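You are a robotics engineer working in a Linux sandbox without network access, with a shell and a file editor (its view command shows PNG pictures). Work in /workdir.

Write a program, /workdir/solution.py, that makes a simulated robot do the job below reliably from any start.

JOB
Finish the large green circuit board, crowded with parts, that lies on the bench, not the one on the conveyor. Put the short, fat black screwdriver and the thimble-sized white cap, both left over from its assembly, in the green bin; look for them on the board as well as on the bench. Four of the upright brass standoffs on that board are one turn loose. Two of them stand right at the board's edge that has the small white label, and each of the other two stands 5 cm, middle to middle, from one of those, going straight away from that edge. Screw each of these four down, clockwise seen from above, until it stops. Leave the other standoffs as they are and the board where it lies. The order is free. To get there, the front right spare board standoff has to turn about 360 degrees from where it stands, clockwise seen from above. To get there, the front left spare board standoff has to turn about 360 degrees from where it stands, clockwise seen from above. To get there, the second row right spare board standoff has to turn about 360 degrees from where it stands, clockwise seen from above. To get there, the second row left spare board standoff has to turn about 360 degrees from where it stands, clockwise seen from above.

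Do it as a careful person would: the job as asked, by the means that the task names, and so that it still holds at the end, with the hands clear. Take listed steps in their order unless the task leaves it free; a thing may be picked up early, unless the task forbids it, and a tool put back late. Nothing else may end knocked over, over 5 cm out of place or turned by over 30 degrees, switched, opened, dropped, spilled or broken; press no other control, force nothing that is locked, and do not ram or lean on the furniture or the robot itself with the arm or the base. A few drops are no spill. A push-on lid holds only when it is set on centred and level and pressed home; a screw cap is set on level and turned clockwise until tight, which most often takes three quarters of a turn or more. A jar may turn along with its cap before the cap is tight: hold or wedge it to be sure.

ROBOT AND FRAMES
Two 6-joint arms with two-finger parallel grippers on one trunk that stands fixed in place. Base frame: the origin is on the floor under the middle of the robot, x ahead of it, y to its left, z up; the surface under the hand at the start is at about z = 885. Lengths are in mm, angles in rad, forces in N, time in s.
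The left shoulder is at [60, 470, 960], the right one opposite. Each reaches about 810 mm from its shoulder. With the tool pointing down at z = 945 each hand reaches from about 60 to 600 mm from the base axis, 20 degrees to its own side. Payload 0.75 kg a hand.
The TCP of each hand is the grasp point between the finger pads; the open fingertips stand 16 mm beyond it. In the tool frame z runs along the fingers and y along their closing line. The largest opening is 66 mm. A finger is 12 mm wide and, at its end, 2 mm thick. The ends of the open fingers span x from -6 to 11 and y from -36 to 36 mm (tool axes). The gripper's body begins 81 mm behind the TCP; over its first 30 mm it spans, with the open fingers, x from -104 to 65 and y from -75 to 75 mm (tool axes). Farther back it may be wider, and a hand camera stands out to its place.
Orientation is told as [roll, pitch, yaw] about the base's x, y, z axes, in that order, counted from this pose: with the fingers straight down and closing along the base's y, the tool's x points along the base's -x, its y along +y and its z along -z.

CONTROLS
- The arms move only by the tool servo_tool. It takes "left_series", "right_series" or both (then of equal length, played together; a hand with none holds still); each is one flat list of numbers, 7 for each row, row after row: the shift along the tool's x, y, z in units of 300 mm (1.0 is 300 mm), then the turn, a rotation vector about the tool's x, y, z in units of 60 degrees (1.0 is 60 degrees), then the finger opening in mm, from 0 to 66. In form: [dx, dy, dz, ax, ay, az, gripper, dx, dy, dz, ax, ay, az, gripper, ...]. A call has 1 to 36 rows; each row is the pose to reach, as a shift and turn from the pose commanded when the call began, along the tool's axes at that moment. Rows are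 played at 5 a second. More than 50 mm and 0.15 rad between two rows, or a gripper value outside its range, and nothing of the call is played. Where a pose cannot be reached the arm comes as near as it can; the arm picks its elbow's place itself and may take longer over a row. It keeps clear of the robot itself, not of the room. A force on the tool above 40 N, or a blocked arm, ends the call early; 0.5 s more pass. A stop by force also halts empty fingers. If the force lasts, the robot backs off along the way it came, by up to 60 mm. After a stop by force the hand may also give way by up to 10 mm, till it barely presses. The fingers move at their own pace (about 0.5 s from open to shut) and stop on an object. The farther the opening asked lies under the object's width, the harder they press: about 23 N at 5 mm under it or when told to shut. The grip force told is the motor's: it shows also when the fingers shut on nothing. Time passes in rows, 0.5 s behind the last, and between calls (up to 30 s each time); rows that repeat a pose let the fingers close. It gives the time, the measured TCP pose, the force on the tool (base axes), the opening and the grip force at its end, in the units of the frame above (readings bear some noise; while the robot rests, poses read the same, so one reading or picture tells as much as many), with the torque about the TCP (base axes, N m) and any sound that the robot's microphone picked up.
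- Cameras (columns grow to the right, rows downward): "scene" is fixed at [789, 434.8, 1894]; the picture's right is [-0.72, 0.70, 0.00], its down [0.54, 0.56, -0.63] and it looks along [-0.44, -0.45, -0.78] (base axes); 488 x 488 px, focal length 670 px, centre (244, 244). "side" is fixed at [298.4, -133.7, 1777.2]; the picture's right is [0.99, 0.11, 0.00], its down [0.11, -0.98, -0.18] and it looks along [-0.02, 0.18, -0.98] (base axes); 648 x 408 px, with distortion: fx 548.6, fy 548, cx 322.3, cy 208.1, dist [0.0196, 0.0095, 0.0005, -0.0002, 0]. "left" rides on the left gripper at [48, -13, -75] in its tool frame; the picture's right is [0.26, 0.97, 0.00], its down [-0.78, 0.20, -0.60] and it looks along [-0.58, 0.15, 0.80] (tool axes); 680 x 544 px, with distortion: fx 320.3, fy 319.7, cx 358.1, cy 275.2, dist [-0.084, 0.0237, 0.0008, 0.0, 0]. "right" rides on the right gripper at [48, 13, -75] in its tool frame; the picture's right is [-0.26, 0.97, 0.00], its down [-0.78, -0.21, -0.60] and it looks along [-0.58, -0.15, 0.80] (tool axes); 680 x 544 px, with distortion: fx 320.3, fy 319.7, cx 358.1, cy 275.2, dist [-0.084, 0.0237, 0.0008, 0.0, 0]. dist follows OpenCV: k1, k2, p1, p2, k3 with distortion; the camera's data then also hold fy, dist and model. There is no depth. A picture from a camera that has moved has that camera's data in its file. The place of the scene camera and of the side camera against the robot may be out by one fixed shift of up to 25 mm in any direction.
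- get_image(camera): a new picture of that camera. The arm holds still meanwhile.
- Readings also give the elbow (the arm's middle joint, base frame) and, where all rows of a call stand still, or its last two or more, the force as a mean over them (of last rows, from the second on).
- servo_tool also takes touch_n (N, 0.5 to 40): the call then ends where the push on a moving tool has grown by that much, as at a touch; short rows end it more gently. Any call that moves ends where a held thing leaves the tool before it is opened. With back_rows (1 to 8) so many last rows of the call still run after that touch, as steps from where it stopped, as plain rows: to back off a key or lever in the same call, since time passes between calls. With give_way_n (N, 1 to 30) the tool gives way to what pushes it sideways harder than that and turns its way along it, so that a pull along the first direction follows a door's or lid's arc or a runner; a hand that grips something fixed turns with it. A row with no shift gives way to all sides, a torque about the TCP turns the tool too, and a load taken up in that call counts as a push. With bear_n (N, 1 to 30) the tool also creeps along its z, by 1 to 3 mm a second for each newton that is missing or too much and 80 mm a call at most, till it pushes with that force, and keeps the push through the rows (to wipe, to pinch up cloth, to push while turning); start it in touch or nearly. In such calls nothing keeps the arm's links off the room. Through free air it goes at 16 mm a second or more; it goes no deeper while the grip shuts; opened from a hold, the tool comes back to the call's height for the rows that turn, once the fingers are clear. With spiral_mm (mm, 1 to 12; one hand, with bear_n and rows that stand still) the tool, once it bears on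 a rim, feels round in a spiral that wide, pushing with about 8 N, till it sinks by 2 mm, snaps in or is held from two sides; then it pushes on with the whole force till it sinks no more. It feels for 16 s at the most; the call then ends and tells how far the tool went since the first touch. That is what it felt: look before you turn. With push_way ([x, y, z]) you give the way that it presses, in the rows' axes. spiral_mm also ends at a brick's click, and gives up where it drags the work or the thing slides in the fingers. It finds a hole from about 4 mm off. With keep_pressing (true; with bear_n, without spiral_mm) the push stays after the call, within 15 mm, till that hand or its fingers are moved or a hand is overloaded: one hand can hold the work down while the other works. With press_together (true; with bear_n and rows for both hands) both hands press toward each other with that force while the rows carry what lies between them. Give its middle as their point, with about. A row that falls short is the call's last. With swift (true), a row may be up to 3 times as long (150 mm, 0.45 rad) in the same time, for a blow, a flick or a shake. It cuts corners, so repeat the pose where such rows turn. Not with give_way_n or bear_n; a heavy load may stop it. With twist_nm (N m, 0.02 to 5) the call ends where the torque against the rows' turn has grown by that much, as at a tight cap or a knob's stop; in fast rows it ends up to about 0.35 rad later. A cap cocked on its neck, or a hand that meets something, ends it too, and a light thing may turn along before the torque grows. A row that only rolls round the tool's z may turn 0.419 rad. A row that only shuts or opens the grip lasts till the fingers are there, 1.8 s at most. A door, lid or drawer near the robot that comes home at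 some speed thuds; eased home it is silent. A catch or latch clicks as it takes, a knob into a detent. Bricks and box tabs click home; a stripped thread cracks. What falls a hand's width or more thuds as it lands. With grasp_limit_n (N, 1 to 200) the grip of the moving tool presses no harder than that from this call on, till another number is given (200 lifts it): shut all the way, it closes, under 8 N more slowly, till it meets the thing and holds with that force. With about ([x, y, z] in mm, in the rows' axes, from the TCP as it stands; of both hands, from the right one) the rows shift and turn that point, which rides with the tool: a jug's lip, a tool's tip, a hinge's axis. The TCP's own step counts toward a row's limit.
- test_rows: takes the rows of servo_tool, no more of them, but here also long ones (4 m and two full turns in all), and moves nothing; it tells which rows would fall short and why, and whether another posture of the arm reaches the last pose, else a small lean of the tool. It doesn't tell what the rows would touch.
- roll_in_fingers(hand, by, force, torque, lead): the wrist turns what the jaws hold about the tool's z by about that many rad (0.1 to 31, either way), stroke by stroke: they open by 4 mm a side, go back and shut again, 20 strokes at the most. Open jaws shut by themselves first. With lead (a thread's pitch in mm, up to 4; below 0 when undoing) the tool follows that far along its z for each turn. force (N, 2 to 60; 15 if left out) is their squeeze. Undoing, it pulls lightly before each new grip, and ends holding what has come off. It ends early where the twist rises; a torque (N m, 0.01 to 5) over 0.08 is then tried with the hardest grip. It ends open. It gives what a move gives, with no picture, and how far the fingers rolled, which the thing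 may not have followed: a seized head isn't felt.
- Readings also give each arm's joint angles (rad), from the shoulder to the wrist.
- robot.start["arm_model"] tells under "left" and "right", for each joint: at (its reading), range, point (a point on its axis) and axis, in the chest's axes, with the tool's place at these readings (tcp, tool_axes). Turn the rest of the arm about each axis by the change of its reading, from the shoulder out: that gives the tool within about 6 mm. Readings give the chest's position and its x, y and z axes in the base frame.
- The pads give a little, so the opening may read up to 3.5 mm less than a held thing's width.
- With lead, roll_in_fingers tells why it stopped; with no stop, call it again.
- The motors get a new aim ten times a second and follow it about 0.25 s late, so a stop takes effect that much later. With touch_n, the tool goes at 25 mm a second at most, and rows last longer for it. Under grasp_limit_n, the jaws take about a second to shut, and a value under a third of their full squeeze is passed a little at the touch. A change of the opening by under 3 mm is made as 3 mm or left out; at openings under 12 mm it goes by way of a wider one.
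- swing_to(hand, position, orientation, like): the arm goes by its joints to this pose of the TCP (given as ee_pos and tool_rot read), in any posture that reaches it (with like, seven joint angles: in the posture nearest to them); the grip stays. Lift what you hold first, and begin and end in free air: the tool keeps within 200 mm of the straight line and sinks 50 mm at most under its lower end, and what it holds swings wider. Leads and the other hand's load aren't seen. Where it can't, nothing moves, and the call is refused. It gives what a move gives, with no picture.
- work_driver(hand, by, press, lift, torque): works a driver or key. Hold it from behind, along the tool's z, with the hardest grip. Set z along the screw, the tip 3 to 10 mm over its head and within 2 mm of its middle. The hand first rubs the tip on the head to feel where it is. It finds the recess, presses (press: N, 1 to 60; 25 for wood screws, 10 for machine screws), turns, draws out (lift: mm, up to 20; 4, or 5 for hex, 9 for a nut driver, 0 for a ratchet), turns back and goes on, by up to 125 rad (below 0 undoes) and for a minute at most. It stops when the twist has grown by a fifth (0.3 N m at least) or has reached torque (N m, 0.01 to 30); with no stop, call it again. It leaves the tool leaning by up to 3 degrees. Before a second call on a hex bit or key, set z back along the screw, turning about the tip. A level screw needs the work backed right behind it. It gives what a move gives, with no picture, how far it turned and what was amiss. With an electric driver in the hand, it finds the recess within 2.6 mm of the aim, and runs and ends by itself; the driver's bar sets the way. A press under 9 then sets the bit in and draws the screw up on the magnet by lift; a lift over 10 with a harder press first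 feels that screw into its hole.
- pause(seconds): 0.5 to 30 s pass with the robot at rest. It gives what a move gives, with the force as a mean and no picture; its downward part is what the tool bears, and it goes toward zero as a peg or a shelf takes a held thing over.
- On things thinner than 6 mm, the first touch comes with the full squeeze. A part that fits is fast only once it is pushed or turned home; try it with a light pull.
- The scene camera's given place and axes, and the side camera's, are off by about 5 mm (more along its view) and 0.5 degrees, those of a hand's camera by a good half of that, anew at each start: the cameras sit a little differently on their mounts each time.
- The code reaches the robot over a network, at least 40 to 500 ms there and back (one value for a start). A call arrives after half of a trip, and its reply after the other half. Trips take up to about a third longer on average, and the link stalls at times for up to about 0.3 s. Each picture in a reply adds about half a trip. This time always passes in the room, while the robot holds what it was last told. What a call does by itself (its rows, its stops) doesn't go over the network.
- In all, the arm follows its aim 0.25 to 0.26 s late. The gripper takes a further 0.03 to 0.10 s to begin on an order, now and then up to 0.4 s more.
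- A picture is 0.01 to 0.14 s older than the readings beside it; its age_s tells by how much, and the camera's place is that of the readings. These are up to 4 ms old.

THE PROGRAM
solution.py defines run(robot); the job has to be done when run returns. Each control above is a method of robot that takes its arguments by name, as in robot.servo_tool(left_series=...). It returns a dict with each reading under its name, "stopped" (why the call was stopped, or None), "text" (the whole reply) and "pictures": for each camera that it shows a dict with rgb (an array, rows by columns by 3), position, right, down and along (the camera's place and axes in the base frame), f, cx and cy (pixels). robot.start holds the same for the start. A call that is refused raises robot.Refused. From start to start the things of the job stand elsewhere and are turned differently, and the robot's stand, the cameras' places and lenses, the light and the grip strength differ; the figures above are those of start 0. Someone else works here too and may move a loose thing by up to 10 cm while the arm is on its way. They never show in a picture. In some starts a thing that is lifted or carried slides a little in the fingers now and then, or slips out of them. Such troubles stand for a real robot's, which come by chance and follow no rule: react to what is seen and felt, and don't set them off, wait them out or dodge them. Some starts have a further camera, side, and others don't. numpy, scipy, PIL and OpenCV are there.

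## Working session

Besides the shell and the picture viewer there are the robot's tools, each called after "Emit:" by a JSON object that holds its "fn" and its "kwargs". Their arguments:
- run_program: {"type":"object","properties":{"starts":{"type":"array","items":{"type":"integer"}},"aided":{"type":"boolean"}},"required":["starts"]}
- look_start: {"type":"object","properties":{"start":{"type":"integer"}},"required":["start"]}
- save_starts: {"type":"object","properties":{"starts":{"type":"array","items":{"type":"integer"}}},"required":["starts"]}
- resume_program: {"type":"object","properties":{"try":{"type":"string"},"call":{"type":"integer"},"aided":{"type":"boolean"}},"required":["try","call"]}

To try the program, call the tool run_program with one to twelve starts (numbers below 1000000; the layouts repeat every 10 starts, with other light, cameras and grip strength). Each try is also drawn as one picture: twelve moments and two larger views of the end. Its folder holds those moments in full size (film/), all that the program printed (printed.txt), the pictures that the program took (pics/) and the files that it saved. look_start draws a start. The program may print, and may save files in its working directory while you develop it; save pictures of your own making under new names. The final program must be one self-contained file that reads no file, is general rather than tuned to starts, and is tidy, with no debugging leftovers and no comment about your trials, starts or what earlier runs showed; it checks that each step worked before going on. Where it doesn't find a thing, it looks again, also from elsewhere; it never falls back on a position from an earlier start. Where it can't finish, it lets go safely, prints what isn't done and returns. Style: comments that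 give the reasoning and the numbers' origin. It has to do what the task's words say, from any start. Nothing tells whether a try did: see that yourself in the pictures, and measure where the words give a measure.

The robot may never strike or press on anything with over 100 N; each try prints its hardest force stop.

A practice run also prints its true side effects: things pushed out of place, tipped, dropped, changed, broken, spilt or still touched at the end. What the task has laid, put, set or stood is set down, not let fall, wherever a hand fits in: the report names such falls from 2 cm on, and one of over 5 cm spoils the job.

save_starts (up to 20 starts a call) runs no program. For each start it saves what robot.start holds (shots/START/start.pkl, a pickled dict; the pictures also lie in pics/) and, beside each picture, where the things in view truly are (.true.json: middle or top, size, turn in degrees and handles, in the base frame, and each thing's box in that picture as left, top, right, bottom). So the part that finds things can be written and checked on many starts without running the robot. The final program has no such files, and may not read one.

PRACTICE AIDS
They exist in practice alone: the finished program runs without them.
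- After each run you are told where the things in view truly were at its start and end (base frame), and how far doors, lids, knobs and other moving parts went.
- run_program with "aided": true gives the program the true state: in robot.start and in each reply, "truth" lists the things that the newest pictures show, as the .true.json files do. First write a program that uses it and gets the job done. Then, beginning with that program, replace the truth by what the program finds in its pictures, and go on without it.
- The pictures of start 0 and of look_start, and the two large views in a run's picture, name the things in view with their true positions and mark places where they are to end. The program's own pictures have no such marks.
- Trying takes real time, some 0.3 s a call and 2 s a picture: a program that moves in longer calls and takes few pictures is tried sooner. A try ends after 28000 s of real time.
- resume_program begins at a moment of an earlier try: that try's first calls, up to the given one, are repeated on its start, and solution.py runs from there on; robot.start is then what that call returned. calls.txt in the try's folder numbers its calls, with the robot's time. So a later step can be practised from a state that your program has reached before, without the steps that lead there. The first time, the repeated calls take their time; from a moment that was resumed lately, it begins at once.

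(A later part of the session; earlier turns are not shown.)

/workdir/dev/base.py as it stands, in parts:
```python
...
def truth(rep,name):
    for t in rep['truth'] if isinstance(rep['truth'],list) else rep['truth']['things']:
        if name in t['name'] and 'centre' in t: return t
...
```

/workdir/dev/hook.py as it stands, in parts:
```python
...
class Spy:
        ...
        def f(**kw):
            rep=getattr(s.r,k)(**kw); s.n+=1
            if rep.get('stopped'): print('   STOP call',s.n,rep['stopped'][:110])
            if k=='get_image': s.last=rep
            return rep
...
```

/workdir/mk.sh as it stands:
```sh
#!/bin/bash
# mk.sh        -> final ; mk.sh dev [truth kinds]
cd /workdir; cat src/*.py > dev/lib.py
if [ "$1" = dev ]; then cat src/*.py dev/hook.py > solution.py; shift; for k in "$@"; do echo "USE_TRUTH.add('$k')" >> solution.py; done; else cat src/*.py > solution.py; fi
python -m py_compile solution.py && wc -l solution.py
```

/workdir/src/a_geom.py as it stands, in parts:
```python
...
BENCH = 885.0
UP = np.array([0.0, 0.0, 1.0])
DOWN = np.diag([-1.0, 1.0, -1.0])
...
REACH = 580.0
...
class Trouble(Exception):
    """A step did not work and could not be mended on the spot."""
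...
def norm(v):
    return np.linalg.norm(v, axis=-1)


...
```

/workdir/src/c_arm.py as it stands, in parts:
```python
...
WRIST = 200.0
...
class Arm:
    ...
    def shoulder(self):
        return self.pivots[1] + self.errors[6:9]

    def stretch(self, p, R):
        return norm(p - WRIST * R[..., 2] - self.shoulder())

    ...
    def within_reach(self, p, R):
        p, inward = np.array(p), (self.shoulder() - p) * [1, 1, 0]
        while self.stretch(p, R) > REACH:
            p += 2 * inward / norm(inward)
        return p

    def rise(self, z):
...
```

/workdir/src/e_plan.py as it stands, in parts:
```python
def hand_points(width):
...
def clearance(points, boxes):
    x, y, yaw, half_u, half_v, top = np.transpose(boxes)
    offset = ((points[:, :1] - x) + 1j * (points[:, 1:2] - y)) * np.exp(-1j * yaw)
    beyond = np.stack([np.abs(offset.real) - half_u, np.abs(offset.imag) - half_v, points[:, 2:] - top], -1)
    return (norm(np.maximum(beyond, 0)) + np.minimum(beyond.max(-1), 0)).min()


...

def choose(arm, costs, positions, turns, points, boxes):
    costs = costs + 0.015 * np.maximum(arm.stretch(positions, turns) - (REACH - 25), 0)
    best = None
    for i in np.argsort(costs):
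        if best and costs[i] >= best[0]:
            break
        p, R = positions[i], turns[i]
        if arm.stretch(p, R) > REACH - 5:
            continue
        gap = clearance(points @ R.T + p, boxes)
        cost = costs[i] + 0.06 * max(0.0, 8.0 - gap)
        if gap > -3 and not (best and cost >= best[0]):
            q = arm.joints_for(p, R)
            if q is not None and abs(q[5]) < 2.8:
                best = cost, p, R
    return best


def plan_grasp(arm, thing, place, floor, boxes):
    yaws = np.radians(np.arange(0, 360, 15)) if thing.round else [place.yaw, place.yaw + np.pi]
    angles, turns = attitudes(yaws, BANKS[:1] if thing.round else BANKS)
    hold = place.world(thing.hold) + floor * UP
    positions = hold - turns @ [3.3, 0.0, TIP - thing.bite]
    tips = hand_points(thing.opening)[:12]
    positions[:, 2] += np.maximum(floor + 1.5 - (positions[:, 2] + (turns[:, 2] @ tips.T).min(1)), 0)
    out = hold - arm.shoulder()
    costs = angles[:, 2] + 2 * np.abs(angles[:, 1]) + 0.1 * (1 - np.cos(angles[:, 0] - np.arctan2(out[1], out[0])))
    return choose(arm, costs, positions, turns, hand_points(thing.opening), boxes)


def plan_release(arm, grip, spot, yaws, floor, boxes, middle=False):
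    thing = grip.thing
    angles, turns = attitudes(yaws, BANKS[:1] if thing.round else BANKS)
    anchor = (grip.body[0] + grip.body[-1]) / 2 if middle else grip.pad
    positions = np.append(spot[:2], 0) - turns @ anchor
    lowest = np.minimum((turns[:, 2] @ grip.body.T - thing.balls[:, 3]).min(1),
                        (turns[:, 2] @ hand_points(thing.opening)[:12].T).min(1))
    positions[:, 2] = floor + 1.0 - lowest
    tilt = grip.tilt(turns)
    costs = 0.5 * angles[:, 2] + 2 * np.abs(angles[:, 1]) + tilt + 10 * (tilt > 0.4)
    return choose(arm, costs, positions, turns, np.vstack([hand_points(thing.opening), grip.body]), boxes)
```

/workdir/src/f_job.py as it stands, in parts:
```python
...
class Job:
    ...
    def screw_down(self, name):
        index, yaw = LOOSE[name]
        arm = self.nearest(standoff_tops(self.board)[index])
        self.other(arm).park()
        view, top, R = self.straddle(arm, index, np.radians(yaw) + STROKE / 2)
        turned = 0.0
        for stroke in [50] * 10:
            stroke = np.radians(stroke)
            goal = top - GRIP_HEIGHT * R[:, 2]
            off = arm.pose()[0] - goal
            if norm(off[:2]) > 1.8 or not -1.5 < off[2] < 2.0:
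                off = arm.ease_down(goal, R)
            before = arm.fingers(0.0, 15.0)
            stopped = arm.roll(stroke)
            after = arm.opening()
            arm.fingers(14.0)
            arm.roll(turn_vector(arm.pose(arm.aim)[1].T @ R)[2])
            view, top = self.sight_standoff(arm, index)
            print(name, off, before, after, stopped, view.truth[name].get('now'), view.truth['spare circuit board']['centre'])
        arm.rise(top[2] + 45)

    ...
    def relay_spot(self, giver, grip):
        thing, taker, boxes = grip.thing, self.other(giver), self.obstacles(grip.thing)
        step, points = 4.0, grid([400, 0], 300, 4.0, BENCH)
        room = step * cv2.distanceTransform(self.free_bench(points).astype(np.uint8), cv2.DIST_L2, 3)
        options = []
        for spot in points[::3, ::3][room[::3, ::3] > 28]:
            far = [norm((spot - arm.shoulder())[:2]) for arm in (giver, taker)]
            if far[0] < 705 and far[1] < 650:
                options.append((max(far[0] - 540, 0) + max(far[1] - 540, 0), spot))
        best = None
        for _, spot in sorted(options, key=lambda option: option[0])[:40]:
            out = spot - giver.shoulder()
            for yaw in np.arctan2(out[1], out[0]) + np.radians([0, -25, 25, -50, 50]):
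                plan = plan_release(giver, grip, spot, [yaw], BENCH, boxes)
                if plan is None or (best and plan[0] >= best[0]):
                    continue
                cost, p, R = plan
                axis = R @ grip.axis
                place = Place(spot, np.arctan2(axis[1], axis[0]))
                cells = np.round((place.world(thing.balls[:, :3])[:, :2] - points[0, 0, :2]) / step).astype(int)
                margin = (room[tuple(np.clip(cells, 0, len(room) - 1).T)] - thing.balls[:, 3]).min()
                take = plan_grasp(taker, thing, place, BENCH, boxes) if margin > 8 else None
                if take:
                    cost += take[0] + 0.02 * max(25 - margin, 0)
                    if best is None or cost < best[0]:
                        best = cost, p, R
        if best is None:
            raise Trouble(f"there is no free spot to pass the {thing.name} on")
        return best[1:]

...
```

View /workdir/v/m.png

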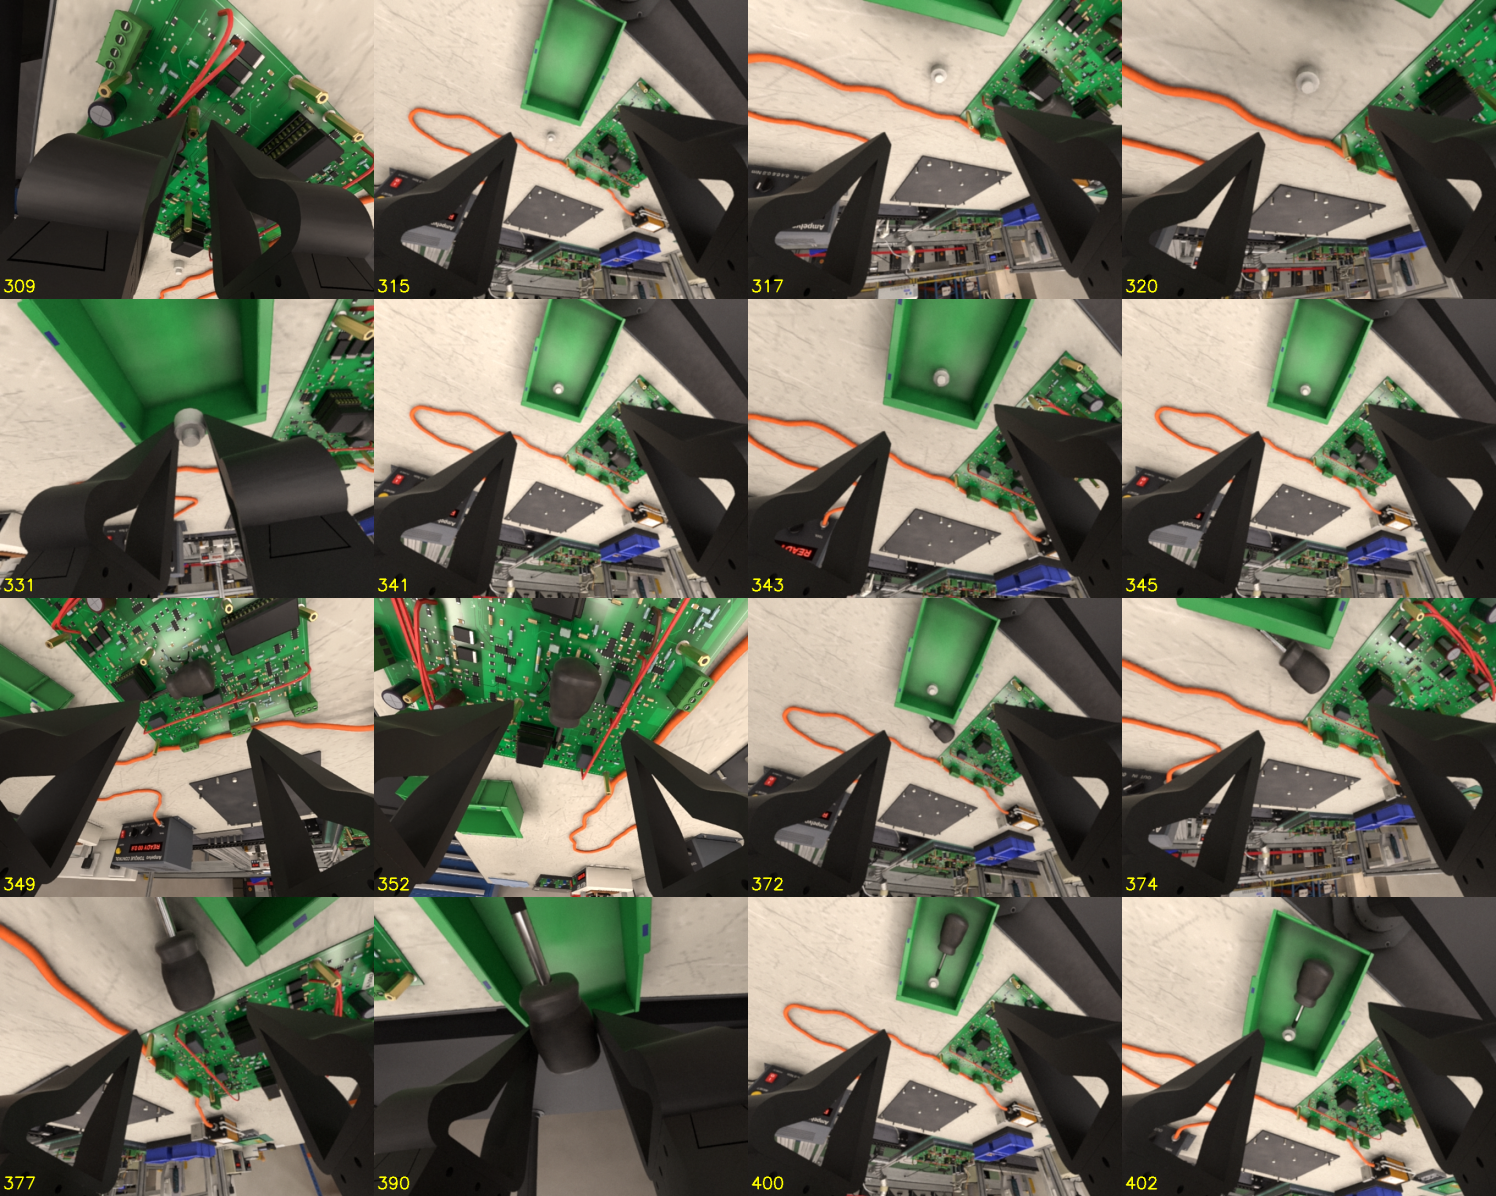

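```bash
cd /workdir && python - <<'E'
s=open('src/e_plan.py').read()
s=s.replace("def choose(arm, costs, positions, turns, points, boxes):","def choose(arm, costs, positions, turns, points, boxes, room):")
s=s.replace("""        gap = clearance(points @ R.T + p, boxes)
        cost = costs[i] + 0.06 * max(0.0, 8.0 - gap)
""","""        lift = arm.within_reach(p + 50 * UP, R) - p
        gap = min(clearance(points @ R.T + p + share * lift, boxes) for share in (0, 0.3, 0.6))
        cost = costs[i] + 0.05 * max(0.0, room - gap)
""")
s=s.replace("def plan_grasp(arm, thing, place, floor, boxes):","def plan_grasp(arm, thing, place, floor, boxes, room=10.0):")
s=s.replace("hand_points(thing.opening), boxes)\n","hand_points(thing.opening), boxes, room)\n")
s=s.replace("grip.body]), boxes)","grip.body]), boxes, 12.0)")
open('src/e_plan.py','w').write(s)
s=open('src/f_job.py').read()
s=s.replace("plan_grasp(taker, thing, place, BENCH, boxes) if","plan_grasp(taker, thing, place, BENCH, boxes, 25.0) if")
s=s.replace("[:40]:","[:80]:")
s=s.replace("""        if best is None:
            raise Trouble(f"there is no free""","""        print('relay', best and (best[0], best[1], np.degrees(Rotation.from_matrix(best[2] @ DOWN).as_euler('ZXY'))))
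        if best is None:
            raise Trouble(f"there is no free""")
s=s.replace("""            print(name, off, before, after, stopped, view.truth[name].get('now'), view.truth['spare circuit board']['centre'])
""","""            log.append('%.0f(%.1f %.1f)' % (view.truth[name].get('now'), after, off[2]))
        print(name, *log, view.truth['spare circuit board']['centre'])
""").replace("        turned = 0.0\n","        log = []\n").replace("[50] * 10","[60, 60, 30, 60, 45, 30, 30, 30, 30, 30, 30]")
open('src/f_job.py','w').write(s)
s=open('src/c_arm.py').read()
s=s.replace("""        p, inward = np.array(p), (self.shoulder() - p) * [1, 1, 0]
        while self.stretch(p, R) > REACH:
            p += 2 * inward / norm(inward)
        return p
""","""        wrist = p - WRIST * R[:, 2] - self.shoulder()
        allowed = np.sqrt(max(REACH ** 2 - wrist[2] ** 2, 0.0))
        return p - wrist * [1, 1, 0] * max(0.0, 1 - allowed / norm(wrist[:2]))
""")
open('src/c_arm.py','w').write(s)
E
./mk.sh dev cap screwdriver bin
```

```text
990 solution.py
```

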